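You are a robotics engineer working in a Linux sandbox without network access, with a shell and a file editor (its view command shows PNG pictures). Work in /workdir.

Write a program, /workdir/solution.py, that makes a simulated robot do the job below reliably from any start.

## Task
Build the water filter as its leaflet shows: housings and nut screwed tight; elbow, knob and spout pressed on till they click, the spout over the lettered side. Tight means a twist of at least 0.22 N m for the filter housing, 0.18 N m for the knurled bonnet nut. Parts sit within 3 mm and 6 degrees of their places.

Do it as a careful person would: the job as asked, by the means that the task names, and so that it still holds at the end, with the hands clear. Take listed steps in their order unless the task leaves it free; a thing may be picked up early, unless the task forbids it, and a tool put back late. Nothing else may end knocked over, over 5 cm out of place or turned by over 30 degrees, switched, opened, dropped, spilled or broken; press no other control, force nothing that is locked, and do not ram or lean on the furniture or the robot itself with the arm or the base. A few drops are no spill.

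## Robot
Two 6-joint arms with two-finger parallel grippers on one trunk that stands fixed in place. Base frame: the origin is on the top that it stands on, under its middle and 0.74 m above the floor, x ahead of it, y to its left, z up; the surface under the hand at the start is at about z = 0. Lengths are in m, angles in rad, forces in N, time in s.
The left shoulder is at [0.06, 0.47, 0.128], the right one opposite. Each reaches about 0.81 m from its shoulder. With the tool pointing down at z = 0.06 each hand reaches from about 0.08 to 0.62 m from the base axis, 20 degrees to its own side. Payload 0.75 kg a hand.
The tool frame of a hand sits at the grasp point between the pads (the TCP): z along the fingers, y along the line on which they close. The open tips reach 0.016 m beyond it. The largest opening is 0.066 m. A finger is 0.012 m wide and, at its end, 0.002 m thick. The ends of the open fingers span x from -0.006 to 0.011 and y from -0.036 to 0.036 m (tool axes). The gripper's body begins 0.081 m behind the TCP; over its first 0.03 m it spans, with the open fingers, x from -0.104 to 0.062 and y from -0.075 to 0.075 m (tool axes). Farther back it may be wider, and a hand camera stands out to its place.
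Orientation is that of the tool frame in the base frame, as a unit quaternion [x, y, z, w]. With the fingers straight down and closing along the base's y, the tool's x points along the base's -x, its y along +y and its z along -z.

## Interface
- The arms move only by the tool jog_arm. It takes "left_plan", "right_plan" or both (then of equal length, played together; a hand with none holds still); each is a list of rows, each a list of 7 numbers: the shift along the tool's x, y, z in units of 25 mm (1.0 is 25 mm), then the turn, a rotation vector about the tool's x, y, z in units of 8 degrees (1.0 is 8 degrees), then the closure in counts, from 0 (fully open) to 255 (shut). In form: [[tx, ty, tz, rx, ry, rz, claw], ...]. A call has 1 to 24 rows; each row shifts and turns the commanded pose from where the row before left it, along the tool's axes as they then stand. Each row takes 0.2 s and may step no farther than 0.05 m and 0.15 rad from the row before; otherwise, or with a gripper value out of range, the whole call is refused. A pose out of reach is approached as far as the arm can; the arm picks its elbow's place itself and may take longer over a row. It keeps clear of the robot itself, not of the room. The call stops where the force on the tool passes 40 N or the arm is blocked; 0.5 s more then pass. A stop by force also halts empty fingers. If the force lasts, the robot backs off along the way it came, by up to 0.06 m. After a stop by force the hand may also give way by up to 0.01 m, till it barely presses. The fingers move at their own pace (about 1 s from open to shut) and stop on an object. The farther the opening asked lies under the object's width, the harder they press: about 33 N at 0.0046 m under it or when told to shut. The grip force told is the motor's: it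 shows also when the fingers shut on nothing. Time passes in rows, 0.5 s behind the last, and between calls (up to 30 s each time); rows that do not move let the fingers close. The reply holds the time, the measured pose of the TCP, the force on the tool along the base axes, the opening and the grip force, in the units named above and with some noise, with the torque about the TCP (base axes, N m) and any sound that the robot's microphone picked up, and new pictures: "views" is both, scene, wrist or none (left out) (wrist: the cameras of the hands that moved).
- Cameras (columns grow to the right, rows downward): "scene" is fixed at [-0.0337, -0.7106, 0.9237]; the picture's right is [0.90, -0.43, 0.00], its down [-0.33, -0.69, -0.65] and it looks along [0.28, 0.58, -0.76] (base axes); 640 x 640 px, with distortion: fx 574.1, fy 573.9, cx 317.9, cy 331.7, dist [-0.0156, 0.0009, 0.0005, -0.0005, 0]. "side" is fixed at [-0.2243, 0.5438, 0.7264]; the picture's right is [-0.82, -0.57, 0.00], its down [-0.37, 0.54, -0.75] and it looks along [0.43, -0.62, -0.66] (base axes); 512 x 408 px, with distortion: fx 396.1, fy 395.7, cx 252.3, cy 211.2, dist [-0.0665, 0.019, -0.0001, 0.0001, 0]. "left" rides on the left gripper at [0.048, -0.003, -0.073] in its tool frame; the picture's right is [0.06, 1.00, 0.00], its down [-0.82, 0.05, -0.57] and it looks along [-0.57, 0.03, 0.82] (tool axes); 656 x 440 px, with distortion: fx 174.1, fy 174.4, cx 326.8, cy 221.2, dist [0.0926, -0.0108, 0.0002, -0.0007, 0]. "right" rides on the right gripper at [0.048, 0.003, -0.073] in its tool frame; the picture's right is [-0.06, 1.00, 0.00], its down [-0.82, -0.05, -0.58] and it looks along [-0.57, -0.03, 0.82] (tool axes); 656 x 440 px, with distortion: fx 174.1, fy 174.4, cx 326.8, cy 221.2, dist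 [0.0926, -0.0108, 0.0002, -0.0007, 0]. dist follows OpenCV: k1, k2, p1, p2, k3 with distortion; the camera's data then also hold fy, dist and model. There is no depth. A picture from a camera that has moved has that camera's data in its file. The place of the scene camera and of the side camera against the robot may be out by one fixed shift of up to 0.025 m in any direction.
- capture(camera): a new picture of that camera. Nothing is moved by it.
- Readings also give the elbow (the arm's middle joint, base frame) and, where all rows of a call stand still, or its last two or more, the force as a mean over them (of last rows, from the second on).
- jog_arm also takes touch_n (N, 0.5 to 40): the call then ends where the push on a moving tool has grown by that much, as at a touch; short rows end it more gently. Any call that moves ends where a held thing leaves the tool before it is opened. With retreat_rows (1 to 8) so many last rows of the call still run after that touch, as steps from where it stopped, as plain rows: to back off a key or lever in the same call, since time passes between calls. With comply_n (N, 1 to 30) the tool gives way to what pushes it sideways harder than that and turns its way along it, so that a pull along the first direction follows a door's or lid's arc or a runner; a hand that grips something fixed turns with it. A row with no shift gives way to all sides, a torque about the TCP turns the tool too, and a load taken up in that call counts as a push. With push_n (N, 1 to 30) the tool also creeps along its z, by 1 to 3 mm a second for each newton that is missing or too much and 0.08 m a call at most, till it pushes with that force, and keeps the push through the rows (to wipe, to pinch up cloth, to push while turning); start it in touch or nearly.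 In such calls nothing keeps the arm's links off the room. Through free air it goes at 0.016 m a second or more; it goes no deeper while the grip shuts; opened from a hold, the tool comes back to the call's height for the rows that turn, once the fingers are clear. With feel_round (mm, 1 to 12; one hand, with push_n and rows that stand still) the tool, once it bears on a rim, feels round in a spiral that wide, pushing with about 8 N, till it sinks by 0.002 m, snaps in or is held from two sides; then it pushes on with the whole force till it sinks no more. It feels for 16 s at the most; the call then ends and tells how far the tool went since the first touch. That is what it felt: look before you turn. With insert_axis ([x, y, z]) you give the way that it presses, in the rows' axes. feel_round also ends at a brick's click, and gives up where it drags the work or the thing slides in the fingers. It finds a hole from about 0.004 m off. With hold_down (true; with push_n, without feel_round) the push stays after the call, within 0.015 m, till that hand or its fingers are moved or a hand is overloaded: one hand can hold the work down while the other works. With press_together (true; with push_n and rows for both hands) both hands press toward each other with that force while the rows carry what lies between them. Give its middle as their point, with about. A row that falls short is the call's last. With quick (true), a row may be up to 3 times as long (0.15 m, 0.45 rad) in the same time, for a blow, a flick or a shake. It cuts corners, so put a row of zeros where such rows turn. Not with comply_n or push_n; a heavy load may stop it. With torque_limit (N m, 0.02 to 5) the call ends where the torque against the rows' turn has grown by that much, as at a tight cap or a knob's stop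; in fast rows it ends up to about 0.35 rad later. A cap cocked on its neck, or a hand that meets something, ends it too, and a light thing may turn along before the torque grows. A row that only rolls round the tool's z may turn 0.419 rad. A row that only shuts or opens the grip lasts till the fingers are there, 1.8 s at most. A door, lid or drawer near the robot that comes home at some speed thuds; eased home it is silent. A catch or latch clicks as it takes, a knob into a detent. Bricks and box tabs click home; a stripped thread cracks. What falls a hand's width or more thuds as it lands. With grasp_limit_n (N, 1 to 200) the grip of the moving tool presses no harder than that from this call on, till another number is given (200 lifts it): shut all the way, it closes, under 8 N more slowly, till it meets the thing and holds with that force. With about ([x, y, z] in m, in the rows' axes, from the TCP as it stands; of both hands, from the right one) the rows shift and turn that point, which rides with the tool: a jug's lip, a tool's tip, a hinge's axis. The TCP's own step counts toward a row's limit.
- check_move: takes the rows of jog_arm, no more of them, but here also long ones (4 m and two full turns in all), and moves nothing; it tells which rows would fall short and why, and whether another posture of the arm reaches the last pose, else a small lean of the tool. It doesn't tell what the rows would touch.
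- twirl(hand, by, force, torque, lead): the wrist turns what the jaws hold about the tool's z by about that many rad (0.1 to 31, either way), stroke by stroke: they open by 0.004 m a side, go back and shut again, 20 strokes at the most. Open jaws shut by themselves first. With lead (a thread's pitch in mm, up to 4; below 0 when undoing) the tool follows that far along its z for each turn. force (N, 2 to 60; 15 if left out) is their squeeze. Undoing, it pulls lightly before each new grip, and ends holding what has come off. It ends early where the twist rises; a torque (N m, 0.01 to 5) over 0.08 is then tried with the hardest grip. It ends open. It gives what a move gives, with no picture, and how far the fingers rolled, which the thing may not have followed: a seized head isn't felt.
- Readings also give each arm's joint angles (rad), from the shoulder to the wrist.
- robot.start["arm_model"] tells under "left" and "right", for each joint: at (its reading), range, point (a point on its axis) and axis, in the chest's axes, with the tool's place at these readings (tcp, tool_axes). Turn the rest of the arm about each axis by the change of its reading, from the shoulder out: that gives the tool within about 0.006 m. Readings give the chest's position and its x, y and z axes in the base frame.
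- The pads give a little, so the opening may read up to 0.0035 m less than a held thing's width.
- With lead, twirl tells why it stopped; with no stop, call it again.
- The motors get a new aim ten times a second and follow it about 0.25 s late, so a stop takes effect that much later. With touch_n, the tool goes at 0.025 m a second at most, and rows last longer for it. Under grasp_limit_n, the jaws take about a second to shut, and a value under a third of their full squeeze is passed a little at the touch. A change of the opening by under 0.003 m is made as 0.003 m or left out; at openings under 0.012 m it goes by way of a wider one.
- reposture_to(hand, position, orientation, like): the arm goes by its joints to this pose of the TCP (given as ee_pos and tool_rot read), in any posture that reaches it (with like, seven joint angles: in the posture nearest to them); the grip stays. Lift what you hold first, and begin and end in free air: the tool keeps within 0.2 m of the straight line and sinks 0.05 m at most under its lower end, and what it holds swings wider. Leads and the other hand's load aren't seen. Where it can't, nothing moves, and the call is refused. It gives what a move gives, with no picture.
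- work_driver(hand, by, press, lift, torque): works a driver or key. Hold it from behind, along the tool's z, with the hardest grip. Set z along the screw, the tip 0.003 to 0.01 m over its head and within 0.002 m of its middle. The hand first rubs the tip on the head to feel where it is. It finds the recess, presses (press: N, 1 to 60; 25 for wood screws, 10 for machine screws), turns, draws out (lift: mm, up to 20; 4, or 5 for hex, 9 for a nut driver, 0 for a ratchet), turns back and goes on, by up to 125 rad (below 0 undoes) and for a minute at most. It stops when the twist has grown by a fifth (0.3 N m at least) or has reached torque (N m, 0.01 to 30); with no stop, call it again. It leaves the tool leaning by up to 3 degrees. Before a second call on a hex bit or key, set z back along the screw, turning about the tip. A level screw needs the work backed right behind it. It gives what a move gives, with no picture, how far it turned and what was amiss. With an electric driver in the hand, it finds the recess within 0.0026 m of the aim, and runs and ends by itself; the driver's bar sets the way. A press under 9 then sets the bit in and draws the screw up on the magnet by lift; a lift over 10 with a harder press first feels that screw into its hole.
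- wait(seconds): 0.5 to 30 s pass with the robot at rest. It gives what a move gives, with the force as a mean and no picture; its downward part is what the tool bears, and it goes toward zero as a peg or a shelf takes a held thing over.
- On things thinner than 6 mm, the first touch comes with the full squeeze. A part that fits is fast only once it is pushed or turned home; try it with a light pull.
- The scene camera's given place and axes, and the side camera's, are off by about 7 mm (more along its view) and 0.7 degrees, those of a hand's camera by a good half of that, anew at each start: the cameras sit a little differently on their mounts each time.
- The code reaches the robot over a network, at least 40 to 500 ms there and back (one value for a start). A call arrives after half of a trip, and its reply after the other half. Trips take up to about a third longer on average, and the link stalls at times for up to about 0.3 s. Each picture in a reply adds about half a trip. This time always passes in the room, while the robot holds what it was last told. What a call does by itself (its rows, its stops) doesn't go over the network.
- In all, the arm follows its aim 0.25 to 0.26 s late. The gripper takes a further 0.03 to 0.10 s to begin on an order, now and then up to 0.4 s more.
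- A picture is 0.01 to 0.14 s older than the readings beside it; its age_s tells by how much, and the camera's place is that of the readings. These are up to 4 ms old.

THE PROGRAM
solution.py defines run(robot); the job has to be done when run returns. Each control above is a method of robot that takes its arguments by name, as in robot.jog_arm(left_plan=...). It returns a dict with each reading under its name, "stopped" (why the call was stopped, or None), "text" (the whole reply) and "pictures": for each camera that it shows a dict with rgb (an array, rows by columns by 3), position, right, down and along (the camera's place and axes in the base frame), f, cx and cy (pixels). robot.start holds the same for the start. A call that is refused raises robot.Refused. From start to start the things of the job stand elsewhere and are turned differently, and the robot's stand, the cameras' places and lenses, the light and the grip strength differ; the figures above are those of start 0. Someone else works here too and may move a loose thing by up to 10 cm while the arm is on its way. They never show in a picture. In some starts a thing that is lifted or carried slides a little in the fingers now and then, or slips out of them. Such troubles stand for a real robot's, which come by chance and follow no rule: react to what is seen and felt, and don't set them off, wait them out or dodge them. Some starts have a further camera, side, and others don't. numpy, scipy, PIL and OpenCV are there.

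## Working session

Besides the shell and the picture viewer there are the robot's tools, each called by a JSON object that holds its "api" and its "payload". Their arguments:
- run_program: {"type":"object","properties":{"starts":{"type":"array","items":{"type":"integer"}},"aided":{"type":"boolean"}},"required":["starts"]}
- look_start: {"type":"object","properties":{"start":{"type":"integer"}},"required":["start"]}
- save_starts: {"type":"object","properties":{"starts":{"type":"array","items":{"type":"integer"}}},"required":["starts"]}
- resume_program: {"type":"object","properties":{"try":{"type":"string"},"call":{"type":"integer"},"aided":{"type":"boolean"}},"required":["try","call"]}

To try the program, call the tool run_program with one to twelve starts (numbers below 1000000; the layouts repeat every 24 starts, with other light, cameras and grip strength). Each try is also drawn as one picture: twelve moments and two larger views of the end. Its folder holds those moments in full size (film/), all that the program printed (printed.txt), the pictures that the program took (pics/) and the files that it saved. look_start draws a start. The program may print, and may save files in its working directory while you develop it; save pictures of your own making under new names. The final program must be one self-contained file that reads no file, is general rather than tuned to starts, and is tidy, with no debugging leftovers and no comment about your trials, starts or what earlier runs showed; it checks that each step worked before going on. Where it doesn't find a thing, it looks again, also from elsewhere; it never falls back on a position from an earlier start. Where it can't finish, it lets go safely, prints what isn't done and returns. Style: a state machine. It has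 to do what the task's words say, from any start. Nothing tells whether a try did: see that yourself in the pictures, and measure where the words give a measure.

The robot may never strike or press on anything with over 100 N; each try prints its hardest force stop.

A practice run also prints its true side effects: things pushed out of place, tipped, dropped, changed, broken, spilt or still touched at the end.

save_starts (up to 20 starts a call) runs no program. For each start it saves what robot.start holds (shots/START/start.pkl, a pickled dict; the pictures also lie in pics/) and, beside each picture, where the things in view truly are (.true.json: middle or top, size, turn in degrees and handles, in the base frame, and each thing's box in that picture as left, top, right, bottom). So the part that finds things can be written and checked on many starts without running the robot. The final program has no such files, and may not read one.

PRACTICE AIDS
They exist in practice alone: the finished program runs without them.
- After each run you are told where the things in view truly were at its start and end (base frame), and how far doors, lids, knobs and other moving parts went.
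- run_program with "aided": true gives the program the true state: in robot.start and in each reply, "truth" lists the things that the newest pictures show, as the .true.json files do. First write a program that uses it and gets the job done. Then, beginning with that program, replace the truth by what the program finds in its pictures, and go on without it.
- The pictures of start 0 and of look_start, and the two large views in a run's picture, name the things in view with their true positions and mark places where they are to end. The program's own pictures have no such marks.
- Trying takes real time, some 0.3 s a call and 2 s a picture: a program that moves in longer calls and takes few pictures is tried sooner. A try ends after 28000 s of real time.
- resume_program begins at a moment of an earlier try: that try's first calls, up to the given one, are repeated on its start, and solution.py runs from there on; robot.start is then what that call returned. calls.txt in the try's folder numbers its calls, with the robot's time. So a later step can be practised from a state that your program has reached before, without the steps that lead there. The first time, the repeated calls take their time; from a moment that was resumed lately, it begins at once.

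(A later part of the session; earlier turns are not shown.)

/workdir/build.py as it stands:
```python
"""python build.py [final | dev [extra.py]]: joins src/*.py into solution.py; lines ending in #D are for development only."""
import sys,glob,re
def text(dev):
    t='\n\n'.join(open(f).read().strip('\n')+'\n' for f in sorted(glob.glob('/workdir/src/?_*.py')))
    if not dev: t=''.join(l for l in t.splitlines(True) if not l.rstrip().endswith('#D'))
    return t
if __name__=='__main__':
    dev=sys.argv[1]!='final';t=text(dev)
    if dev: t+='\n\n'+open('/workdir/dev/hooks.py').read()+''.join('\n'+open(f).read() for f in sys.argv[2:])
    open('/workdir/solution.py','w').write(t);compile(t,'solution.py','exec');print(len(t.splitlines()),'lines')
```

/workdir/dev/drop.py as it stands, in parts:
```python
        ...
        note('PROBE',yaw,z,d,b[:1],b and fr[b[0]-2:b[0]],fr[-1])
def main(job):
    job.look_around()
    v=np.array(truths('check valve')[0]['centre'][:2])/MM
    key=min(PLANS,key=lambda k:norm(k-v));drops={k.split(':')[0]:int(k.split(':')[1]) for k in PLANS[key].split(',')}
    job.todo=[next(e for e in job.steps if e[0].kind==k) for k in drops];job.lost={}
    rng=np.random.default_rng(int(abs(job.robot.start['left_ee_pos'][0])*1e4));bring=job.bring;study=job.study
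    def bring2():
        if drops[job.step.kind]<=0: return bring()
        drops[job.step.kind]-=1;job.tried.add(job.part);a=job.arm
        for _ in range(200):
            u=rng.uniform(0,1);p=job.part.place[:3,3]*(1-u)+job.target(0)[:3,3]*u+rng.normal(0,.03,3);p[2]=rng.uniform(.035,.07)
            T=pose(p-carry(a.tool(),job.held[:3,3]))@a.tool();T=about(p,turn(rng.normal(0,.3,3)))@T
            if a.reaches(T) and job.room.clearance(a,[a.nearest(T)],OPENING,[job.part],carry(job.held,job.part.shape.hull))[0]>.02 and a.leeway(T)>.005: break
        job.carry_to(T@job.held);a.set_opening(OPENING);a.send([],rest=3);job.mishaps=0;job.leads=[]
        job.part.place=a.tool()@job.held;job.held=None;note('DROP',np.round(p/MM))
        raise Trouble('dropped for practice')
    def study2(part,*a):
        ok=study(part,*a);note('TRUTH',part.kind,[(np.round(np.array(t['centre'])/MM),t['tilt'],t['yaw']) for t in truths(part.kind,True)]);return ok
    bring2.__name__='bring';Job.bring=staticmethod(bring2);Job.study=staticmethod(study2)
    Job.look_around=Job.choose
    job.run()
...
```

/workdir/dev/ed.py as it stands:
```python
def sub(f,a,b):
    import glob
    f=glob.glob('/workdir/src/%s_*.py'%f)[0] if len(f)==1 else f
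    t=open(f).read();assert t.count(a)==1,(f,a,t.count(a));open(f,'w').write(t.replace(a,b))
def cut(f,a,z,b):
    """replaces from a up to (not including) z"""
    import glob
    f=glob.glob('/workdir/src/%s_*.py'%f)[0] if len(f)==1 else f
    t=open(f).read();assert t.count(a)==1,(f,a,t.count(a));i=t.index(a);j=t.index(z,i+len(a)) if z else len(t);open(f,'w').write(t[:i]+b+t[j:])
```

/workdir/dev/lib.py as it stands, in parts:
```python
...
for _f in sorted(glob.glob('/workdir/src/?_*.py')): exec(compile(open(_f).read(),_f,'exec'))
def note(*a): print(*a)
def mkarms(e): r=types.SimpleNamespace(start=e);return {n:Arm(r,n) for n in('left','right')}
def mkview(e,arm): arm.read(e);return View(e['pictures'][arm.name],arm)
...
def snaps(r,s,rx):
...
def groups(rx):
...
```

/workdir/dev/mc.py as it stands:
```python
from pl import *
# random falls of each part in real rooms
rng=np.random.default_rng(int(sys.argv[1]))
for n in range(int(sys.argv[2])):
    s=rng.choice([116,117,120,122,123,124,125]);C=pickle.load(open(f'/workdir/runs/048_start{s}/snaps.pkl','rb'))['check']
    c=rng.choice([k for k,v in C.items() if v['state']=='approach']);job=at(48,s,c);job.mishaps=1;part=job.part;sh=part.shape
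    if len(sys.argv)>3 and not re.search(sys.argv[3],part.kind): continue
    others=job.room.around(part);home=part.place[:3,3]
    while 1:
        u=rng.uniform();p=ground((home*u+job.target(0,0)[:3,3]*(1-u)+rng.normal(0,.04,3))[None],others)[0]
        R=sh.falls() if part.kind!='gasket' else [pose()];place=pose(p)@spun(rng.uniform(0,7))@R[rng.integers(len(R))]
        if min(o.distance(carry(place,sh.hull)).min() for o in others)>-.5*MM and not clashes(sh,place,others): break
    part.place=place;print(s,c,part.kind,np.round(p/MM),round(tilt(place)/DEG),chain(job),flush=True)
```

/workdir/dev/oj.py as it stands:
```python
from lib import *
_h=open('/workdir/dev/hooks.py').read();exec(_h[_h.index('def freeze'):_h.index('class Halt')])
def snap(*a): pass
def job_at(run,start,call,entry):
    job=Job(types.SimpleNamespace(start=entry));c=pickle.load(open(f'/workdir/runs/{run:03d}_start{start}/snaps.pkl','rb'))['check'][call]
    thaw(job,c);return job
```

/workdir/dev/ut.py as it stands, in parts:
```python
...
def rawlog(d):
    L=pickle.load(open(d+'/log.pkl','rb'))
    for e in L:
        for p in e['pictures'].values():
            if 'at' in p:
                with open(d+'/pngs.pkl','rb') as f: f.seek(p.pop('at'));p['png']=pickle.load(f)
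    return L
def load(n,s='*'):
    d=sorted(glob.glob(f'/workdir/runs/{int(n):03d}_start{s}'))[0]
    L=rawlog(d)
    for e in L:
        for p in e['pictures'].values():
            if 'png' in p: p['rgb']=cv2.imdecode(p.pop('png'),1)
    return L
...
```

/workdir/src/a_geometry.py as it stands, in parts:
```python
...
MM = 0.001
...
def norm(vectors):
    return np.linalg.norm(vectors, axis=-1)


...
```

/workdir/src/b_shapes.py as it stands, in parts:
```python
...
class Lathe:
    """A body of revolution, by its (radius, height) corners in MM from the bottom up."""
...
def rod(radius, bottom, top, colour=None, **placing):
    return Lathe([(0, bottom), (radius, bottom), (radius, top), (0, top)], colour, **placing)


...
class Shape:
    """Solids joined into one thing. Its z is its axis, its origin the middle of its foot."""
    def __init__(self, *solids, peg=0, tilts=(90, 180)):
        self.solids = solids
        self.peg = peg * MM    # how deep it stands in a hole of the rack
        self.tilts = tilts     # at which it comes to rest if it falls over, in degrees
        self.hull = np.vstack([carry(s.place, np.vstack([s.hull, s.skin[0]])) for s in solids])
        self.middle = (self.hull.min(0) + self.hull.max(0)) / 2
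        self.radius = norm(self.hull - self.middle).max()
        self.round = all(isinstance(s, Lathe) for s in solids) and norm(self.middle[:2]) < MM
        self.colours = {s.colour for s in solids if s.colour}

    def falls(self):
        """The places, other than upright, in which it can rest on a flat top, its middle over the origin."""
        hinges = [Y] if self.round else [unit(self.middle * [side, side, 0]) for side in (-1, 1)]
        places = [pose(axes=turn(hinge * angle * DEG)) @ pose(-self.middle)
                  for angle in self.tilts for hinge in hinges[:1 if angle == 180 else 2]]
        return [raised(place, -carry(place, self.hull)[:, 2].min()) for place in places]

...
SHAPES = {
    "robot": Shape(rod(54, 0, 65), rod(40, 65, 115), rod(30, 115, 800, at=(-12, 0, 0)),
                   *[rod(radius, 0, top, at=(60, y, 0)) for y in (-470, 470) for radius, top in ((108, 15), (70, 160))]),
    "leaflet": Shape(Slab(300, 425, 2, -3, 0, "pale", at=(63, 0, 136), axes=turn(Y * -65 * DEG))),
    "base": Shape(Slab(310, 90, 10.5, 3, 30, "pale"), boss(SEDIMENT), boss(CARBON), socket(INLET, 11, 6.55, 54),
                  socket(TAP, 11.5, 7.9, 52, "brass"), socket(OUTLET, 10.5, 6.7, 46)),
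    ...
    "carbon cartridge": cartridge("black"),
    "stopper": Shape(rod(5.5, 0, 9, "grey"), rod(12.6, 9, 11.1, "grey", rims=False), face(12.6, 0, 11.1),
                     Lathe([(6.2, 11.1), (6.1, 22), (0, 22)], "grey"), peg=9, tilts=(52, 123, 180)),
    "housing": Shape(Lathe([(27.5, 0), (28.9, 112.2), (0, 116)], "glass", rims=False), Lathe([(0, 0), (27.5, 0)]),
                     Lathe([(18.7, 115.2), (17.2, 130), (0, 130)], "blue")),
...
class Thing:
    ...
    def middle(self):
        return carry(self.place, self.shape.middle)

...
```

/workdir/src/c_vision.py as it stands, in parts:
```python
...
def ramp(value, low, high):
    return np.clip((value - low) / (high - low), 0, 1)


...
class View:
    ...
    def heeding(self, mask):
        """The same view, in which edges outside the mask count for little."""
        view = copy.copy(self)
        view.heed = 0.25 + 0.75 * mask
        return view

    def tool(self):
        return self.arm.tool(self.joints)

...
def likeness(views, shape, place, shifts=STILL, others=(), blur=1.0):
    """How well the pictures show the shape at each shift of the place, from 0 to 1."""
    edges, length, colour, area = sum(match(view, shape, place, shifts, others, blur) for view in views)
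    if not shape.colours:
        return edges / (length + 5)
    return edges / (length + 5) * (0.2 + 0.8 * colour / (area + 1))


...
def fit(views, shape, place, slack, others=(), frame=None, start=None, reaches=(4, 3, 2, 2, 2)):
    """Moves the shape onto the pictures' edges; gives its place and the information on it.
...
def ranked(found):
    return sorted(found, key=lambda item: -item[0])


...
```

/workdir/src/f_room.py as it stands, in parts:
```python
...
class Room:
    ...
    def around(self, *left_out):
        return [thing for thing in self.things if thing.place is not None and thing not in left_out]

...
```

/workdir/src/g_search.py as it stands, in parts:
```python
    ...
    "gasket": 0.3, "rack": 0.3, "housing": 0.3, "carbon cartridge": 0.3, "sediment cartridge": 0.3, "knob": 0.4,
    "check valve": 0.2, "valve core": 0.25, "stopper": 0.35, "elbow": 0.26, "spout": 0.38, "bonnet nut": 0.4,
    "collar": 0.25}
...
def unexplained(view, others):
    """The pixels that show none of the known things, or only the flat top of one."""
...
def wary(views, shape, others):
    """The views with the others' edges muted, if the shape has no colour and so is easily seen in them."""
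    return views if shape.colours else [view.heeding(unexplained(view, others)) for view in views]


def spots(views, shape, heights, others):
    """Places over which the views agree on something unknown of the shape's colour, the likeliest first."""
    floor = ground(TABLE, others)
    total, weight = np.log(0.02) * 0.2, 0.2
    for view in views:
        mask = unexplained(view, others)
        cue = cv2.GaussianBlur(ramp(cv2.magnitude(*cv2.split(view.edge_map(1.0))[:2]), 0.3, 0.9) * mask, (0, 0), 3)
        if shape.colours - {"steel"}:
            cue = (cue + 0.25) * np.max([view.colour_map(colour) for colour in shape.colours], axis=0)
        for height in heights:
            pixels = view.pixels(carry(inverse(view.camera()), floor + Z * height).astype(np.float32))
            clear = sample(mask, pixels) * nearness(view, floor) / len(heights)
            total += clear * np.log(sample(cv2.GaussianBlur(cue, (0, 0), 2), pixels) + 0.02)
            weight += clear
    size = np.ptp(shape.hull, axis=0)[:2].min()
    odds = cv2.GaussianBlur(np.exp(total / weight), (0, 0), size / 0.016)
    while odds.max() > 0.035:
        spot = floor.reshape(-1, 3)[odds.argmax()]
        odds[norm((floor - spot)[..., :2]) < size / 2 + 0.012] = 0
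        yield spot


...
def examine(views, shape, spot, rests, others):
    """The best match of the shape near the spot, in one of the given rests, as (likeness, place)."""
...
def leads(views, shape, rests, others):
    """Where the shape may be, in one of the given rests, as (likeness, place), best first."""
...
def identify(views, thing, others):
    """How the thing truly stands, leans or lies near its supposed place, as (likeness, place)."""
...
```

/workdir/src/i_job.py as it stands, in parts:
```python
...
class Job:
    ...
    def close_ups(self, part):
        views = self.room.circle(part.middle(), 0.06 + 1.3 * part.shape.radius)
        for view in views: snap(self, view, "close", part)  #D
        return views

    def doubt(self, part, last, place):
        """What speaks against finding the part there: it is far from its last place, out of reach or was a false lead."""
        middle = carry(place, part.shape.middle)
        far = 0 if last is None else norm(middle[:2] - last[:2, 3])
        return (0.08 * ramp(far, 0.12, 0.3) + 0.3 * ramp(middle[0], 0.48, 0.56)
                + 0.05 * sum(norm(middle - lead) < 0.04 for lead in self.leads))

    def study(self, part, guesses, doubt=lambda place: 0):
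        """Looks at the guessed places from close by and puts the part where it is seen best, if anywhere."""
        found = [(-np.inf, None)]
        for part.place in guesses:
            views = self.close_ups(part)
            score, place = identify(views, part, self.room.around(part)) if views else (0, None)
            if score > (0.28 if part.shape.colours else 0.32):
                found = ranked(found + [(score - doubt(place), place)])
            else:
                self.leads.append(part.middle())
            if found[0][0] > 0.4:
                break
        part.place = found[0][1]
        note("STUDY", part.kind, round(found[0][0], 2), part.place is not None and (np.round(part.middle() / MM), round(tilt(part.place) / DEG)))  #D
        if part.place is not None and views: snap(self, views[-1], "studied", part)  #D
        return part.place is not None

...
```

View /workdir/view/a.png

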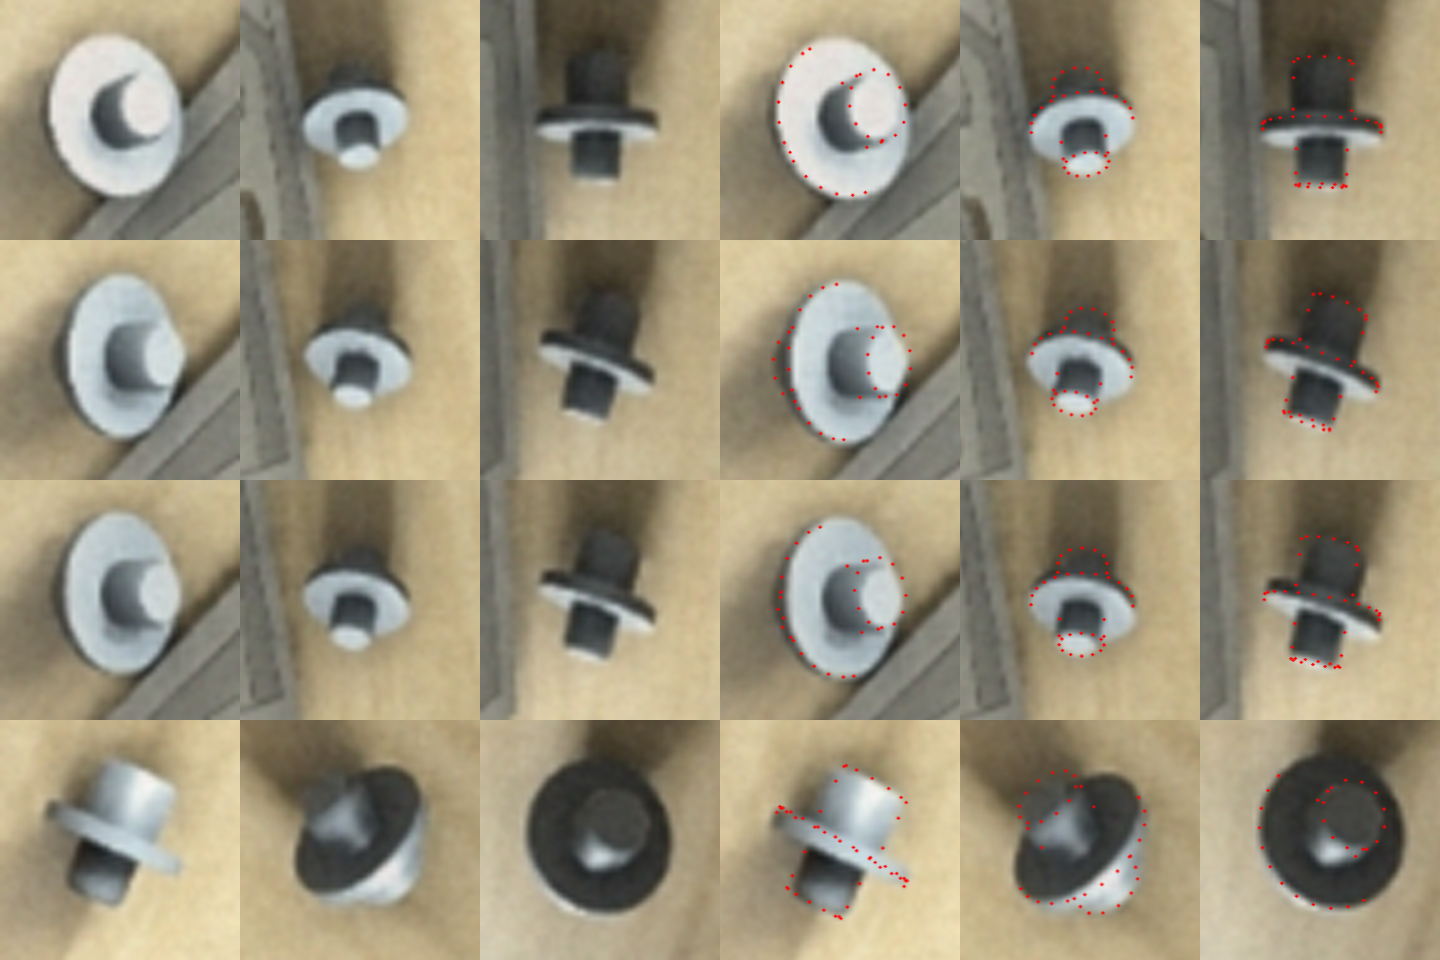

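```bash
cd /workdir/dev && export OMP_NUM_THREADS=1 OPENBLAS_NUM_THREADS=1; cat > _y.py <<'E'
from lib import *
import lib;lib.note=lambda *a:0
G=list(groups('050.*124 stopper #(410|500|570|742|780)'))
def mk(rp,z0,z1,rf,rs): return Shape(Lathe([(0,0),(rp,0),(rp,z0),(rf,z0),(rf,z1),(rs,z1),(rs-.1,22),(0,22)],'grey'),peg=9,tilts=(48,124,180))
U=[(v,p,[t for t in T if t is not p]) for s in (116,120,123,124) for v,p,T in snaps(48,s,'stopper (at|hover|after)')]
for sh in [SHAPES['stopper']]+[mk(*a) for a in ((4.7,9,11.1,12.6,6.2),(4.7,9,12,12.6,6.4),(4.5,9,12,12.6,6.6),(4.7,8.5,11.5,12.6,6.5),(4.7,8,11,12.6,6.5),(4.4,8,11,12.6,6.3))]:
    F=[[examine(g.views,sh,g.part.middle()*[1,1,0],[r],g.others)[0] for r in sh.falls()[:2]] for g in G]
    P=[fit([v],sh,p.place,(5,5,.4,.1,.1,.1),o)[0] for v,p,o in U]
    print(np.round(F,2).tolist(),np.mean([likeness([v],sh,q,others=o) for q,(v,p,o) in zip(P,U)]).round(3),np.mean([(q-p.place)[:3,3]@v.tool()[:3,:3] for q,(v,p,o) in zip(P,U)],0)/MM)
E
python _y.py
```

```text
[[0.36, 0.35], [0.35, 0.36], [0.37, 0.38], [0.32, 0.3], [0.33, 0.32]] 0.421 [-0.19  -0.075 -0.127]
[[0.31, 0.37], [0.33, 0.41], [0.35, 0.42], [0.34, 0.41], [0.36, 0.45]] 0.494 [-0.209 -0.086 -0.137]
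[[0.32, 0.36], [0.33, 0.39], [0.35, 0.4], [0.34, 0.41], [0.36, 0.46]] 0.496 [-0.104 -0.08  -0.12 ]
[[0.31, 0.36], [0.32, 0.39], [0.34, 0.4], [0.34, 0.41], [0.35, 0.45]] 0.496 [-0.12  -0.101 -0.109]
[[0.3, 0.37], [0.32, 0.4], [0.33, 0.41], [0.33, 0.42], [0.35, 0.45]] 0.499 [-0.274 -0.088 -0.111]
[[0.3, 0.38], [0.31, 0.4], [0.32, 0.41], [0.32, 0.42], [0.34, 0.45]] 0.499 [-0.419 -0.092 -0.1  ]
[[0.3, 0.37], [0.31, 0.4], [0.33, 0.42], [0.33, 0.42], [0.34, 0.45]] 0.496 [-0.375 -0.078 -0.105]
```

```bash
cd /workdir/dev && export OMP_NUM_THREADS=1 OPENBLAS_NUM_THREADS=1; cat > _e.py <<'E'
from ed import *
cut('b','''    "stopper": Shape(''','''    "housing"''','''    "stopper": Shape(rod(4.7, 0, 8.7, "grey"), rod(12.6, 8.7, 11.5, "grey"),
                     Lathe([(6.4, 11.5), (6.3, 22), (0, 22)], "grey"), peg=9, tilts=(48, 124, 180)),
''')
sub('b','''        self.colours = {s.colour for s in solids if s.colour}
''','''        self.colours = {s.colour for s in solids if s.colour}
        self.shiny = self.colours <= {"steel"}
''')
sub('g','''    return views if shape.colours else [view.heeding(unexplained(view, others)) for view in views]''',
'''    return [view.heeding(unexplained(view, others)) for view in views] if shape.shiny else views''')
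sub('g','if the shape has no colour and so','if the shape has no colour of its own and so')
sub('g','if shape.colours - {"steel"}:','if not shape.shiny:')
sub('i','0.3 * ramp(middle[0], 0.48, 0.56)','0.3 * ramp(abs(middle[0] - 0.22), 0.26, 0.34)')
cut('i','''        found = [(-np.inf, None)]''','''        part.place = found[0][1]''','''        found, enough = [(-np.inf, None)], 0.32 if part.shape.shiny else 0.28
        for part.place in guesses:
            self.leads.append(part.middle())
            views = self.close_ups(part)
            score, place = identify(views, part, self.room.around(part)) if views else (0, None)
            if score > enough:
                self.leads.pop()
                found = ranked(found + [(score - doubt(place), place)])
            if found[0][0] > 1.25 * enough:
                break
''')
E
python _e.py; cat > sr.py <<'E'
from oj import *
import lib
for s in map(int,sys.argv[2:]):
    r=int(sys.argv[1]);L=rawlog(f'/workdir/runs/{r:03d}_start{s}');C=pickle.load(open(f'/workdir/runs/{r:03d}_start{s}/snaps.pkl','rb'))['check'];c=sorted(C)[1]
    job=job_at(r,s,c,L[0]);V=[]
    for e in L[1:c+1]:
        for n,p in e['pictures'].items(): p['rgb']=cv2.imdecode(p['png'],1);V.append(mkview(e,job.arms[n=='right']))
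    del L;old=[t.place for t in job.room.things];N=[];lib.note=lambda *a:N.append('%s %.2f'%(a[1][:7],a[2]))
    for t in job.room.things:
        if t.kind not in('robot','base'): t.place=None
    lib.SURVEY(job.room,V)
    print(s,[n for n in N if n[:3] in('sto','bon','col')],[(t.kind,t.place is not None and o is not None and np.round((t.place-o)[:3,3]/MM)) for t,o in zip(job.room.things,old) if t.place is None or o is None or norm((t.place-o)[:3,3])>.0015],flush=True)
E
sed -i 's/^def note(\*a): print(\*a)/SURVEY=survey\ndef note(*a): print(*a)/' lib.py
(python sr.py 48 116 117 118 119 120 & python sr.py 48 121 122 123 124 125; wait); for s in 116 118 120 122; do grep -E "found (stop|bon|col)" ../runs/048_start$s/notes.txt | cut -d'[' -f2 | cut -d' ' -f3- | paste -sd' '; done
```

```text
121 ['stopper 0.52', 'stopper 0.51', 'bonnet  0.61', 'collar 0.57'] [('spout', False)]
116 ['stopper 0.35', 'stopper 0.33', 'bonnet  0.54', 'collar 0.31'] [('stopper', False)]
122 ['stopper 0.49', 'stopper 0.49', 'bonnet  0.59', 'collar 0.39'] []
117 ['stopper 0.49', 'stopper 0.48', 'bonnet  0.63', 'collar 0.55'] []
123 ['stopper 0.53', 'stopper 0.51', 'bonnet  0.58', 'collar 0.59'] []
118 ['stopper 0.51', 'stopper 0.51', 'bonnet  0.70', 'collar 0.51'] []
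124 ['stopper 0.54', 'stopper 0.53', 'bonnet  0.59', 'collar 0.55'] []
119 ['stopper 0.46', 'stopper 0.46', 'bonnet  0.63', 'collar 0.61'] []
125 ['stopper 0.53', 'stopper 0.52', 'bonnet  0.62', 'collar 0.64'] []
120 ['stopper 0.55', 'stopper 0.54', 'bonnet  0.70', 'collar 0.59'] []
stopper 0.36  stopper 0.34  bonnet nut 0.6  collar 0.31 
stopper 0.5  stopper 0.49  bonnet nut 0.71  collar 0.54 
stopper 0.54  stopper 0.51  bonnet nut 0.73  collar 0.6 
stopper 0.47  stopper 0.46  bonnet nut 0.61  collar 0.4 
```

```bash
cd /workdir/dev && export OMP_NUM_THREADS=1 OPENBLAS_NUM_THREADS=1; cat > _e.py <<'E'
from ed import *
sub('g','"stopper": 0.35','"stopper": 0.3')
cut('/workdir/dev/drop.py','PLANS={','def main','''PLANS={(-13,92):'check valve:3',(25,72):'check valve:3,gasket:1',(42,77):'check valve:2,elbow:2',(90,94):'gasket:3,check valve:2',
 (259,93):'valve core:0,bonnet nut:5',(256,154):'collar:0,spout:3',(39,130):'collar:5',(164,149):'sediment cartridge:0,stopper:4',
 (67,90):'collar:1,spout:3',(169,171):'elbow:2,housing:2'}
''')
sub('/workdir/dev/drop.py','rng.normal(0,.3,3)','rng.normal(0,.45,3)')
sub('/workdir/dev/drop.py','>800','>750')
E
python _e.py; (timeout 300 python mc.py 2 100 spout & timeout 300 python mc.py 3 100 'elbow|check|core'; wait)
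```

```text
125 932 spout [ 184. -107.   30.] 96 ['r c39 l-45 seat 12s']
117 933 spout [ 275. -378.   22.] 96 ['r c6 l-45 seat 10s']
124 112 elbow [241. -10.  30.] 90 ['l c9 l105 t90 26s', 'l c5 l38 seat 2s']
117 969 spout [ 228. -166.   30.] 96 ['r c22 l-75 seat 7s']
122 852 spout [ 223. -378.   22.] 96 ['r c19 l45 seat 10s']
117 666 valve core [ 221. -144.   30.] 90 ['r c14 l68 t22 11s', 'r c2 l-10 seat 2s']
124 151 elbow [275. 118.  -0.] 90 ['l c34 l98 t90 7s', 'l c5 l38 seat 2s']
122 893 spout [ 169. -269.    0.] 96 ['r c19 l45 seat 10s']
123 906 spout [ 142. -288.    0.] 96 ['r c21 l60 seat 9s']
116 1062 spout [ 171. -121.   30.] 96 ['r c25 l-75 seat 8s']
124 628 valve core [  94. -214.   -0.] 90 ['r c3 l38 t0 18s', 'r c2 l-10 seat 3s']
123 865 spout [ 233. -383.   22.] 96 ['r c19 l45 seat 9s']
120 858 spout [ 224. -198.    0.] 96 ['r c18 l45 seat 9s']
124 628 valve core [ 129. -224.    0.] 90 ['r c19 l82 t38 23s', 'r c2 l-20 seat 3s']
120 159 elbow [180. -14.  30.] 90 ['l c44 l82 t90 29s', 'l c6 l-45 seat 2s']
123 151 elbow [64. 43.  0.] 90 ['r* c42 l30 t90 36s', 'l c20 l45 seat 2s']
120 62 check valve [147. 144.  -0.] 90 ['l c11 l60 t15 21s', 'l c1 l0 seat 3s']
116 278 elbow [112.  44.  30.] 90 ['l c38 l45 seat 3s']
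```

```bash
cd /workdir && python build.py dev dev/drop.py && python -c "import solution" && rm -rf runs/049_* runs/050_*/pics
```

```text
2417 lines
```

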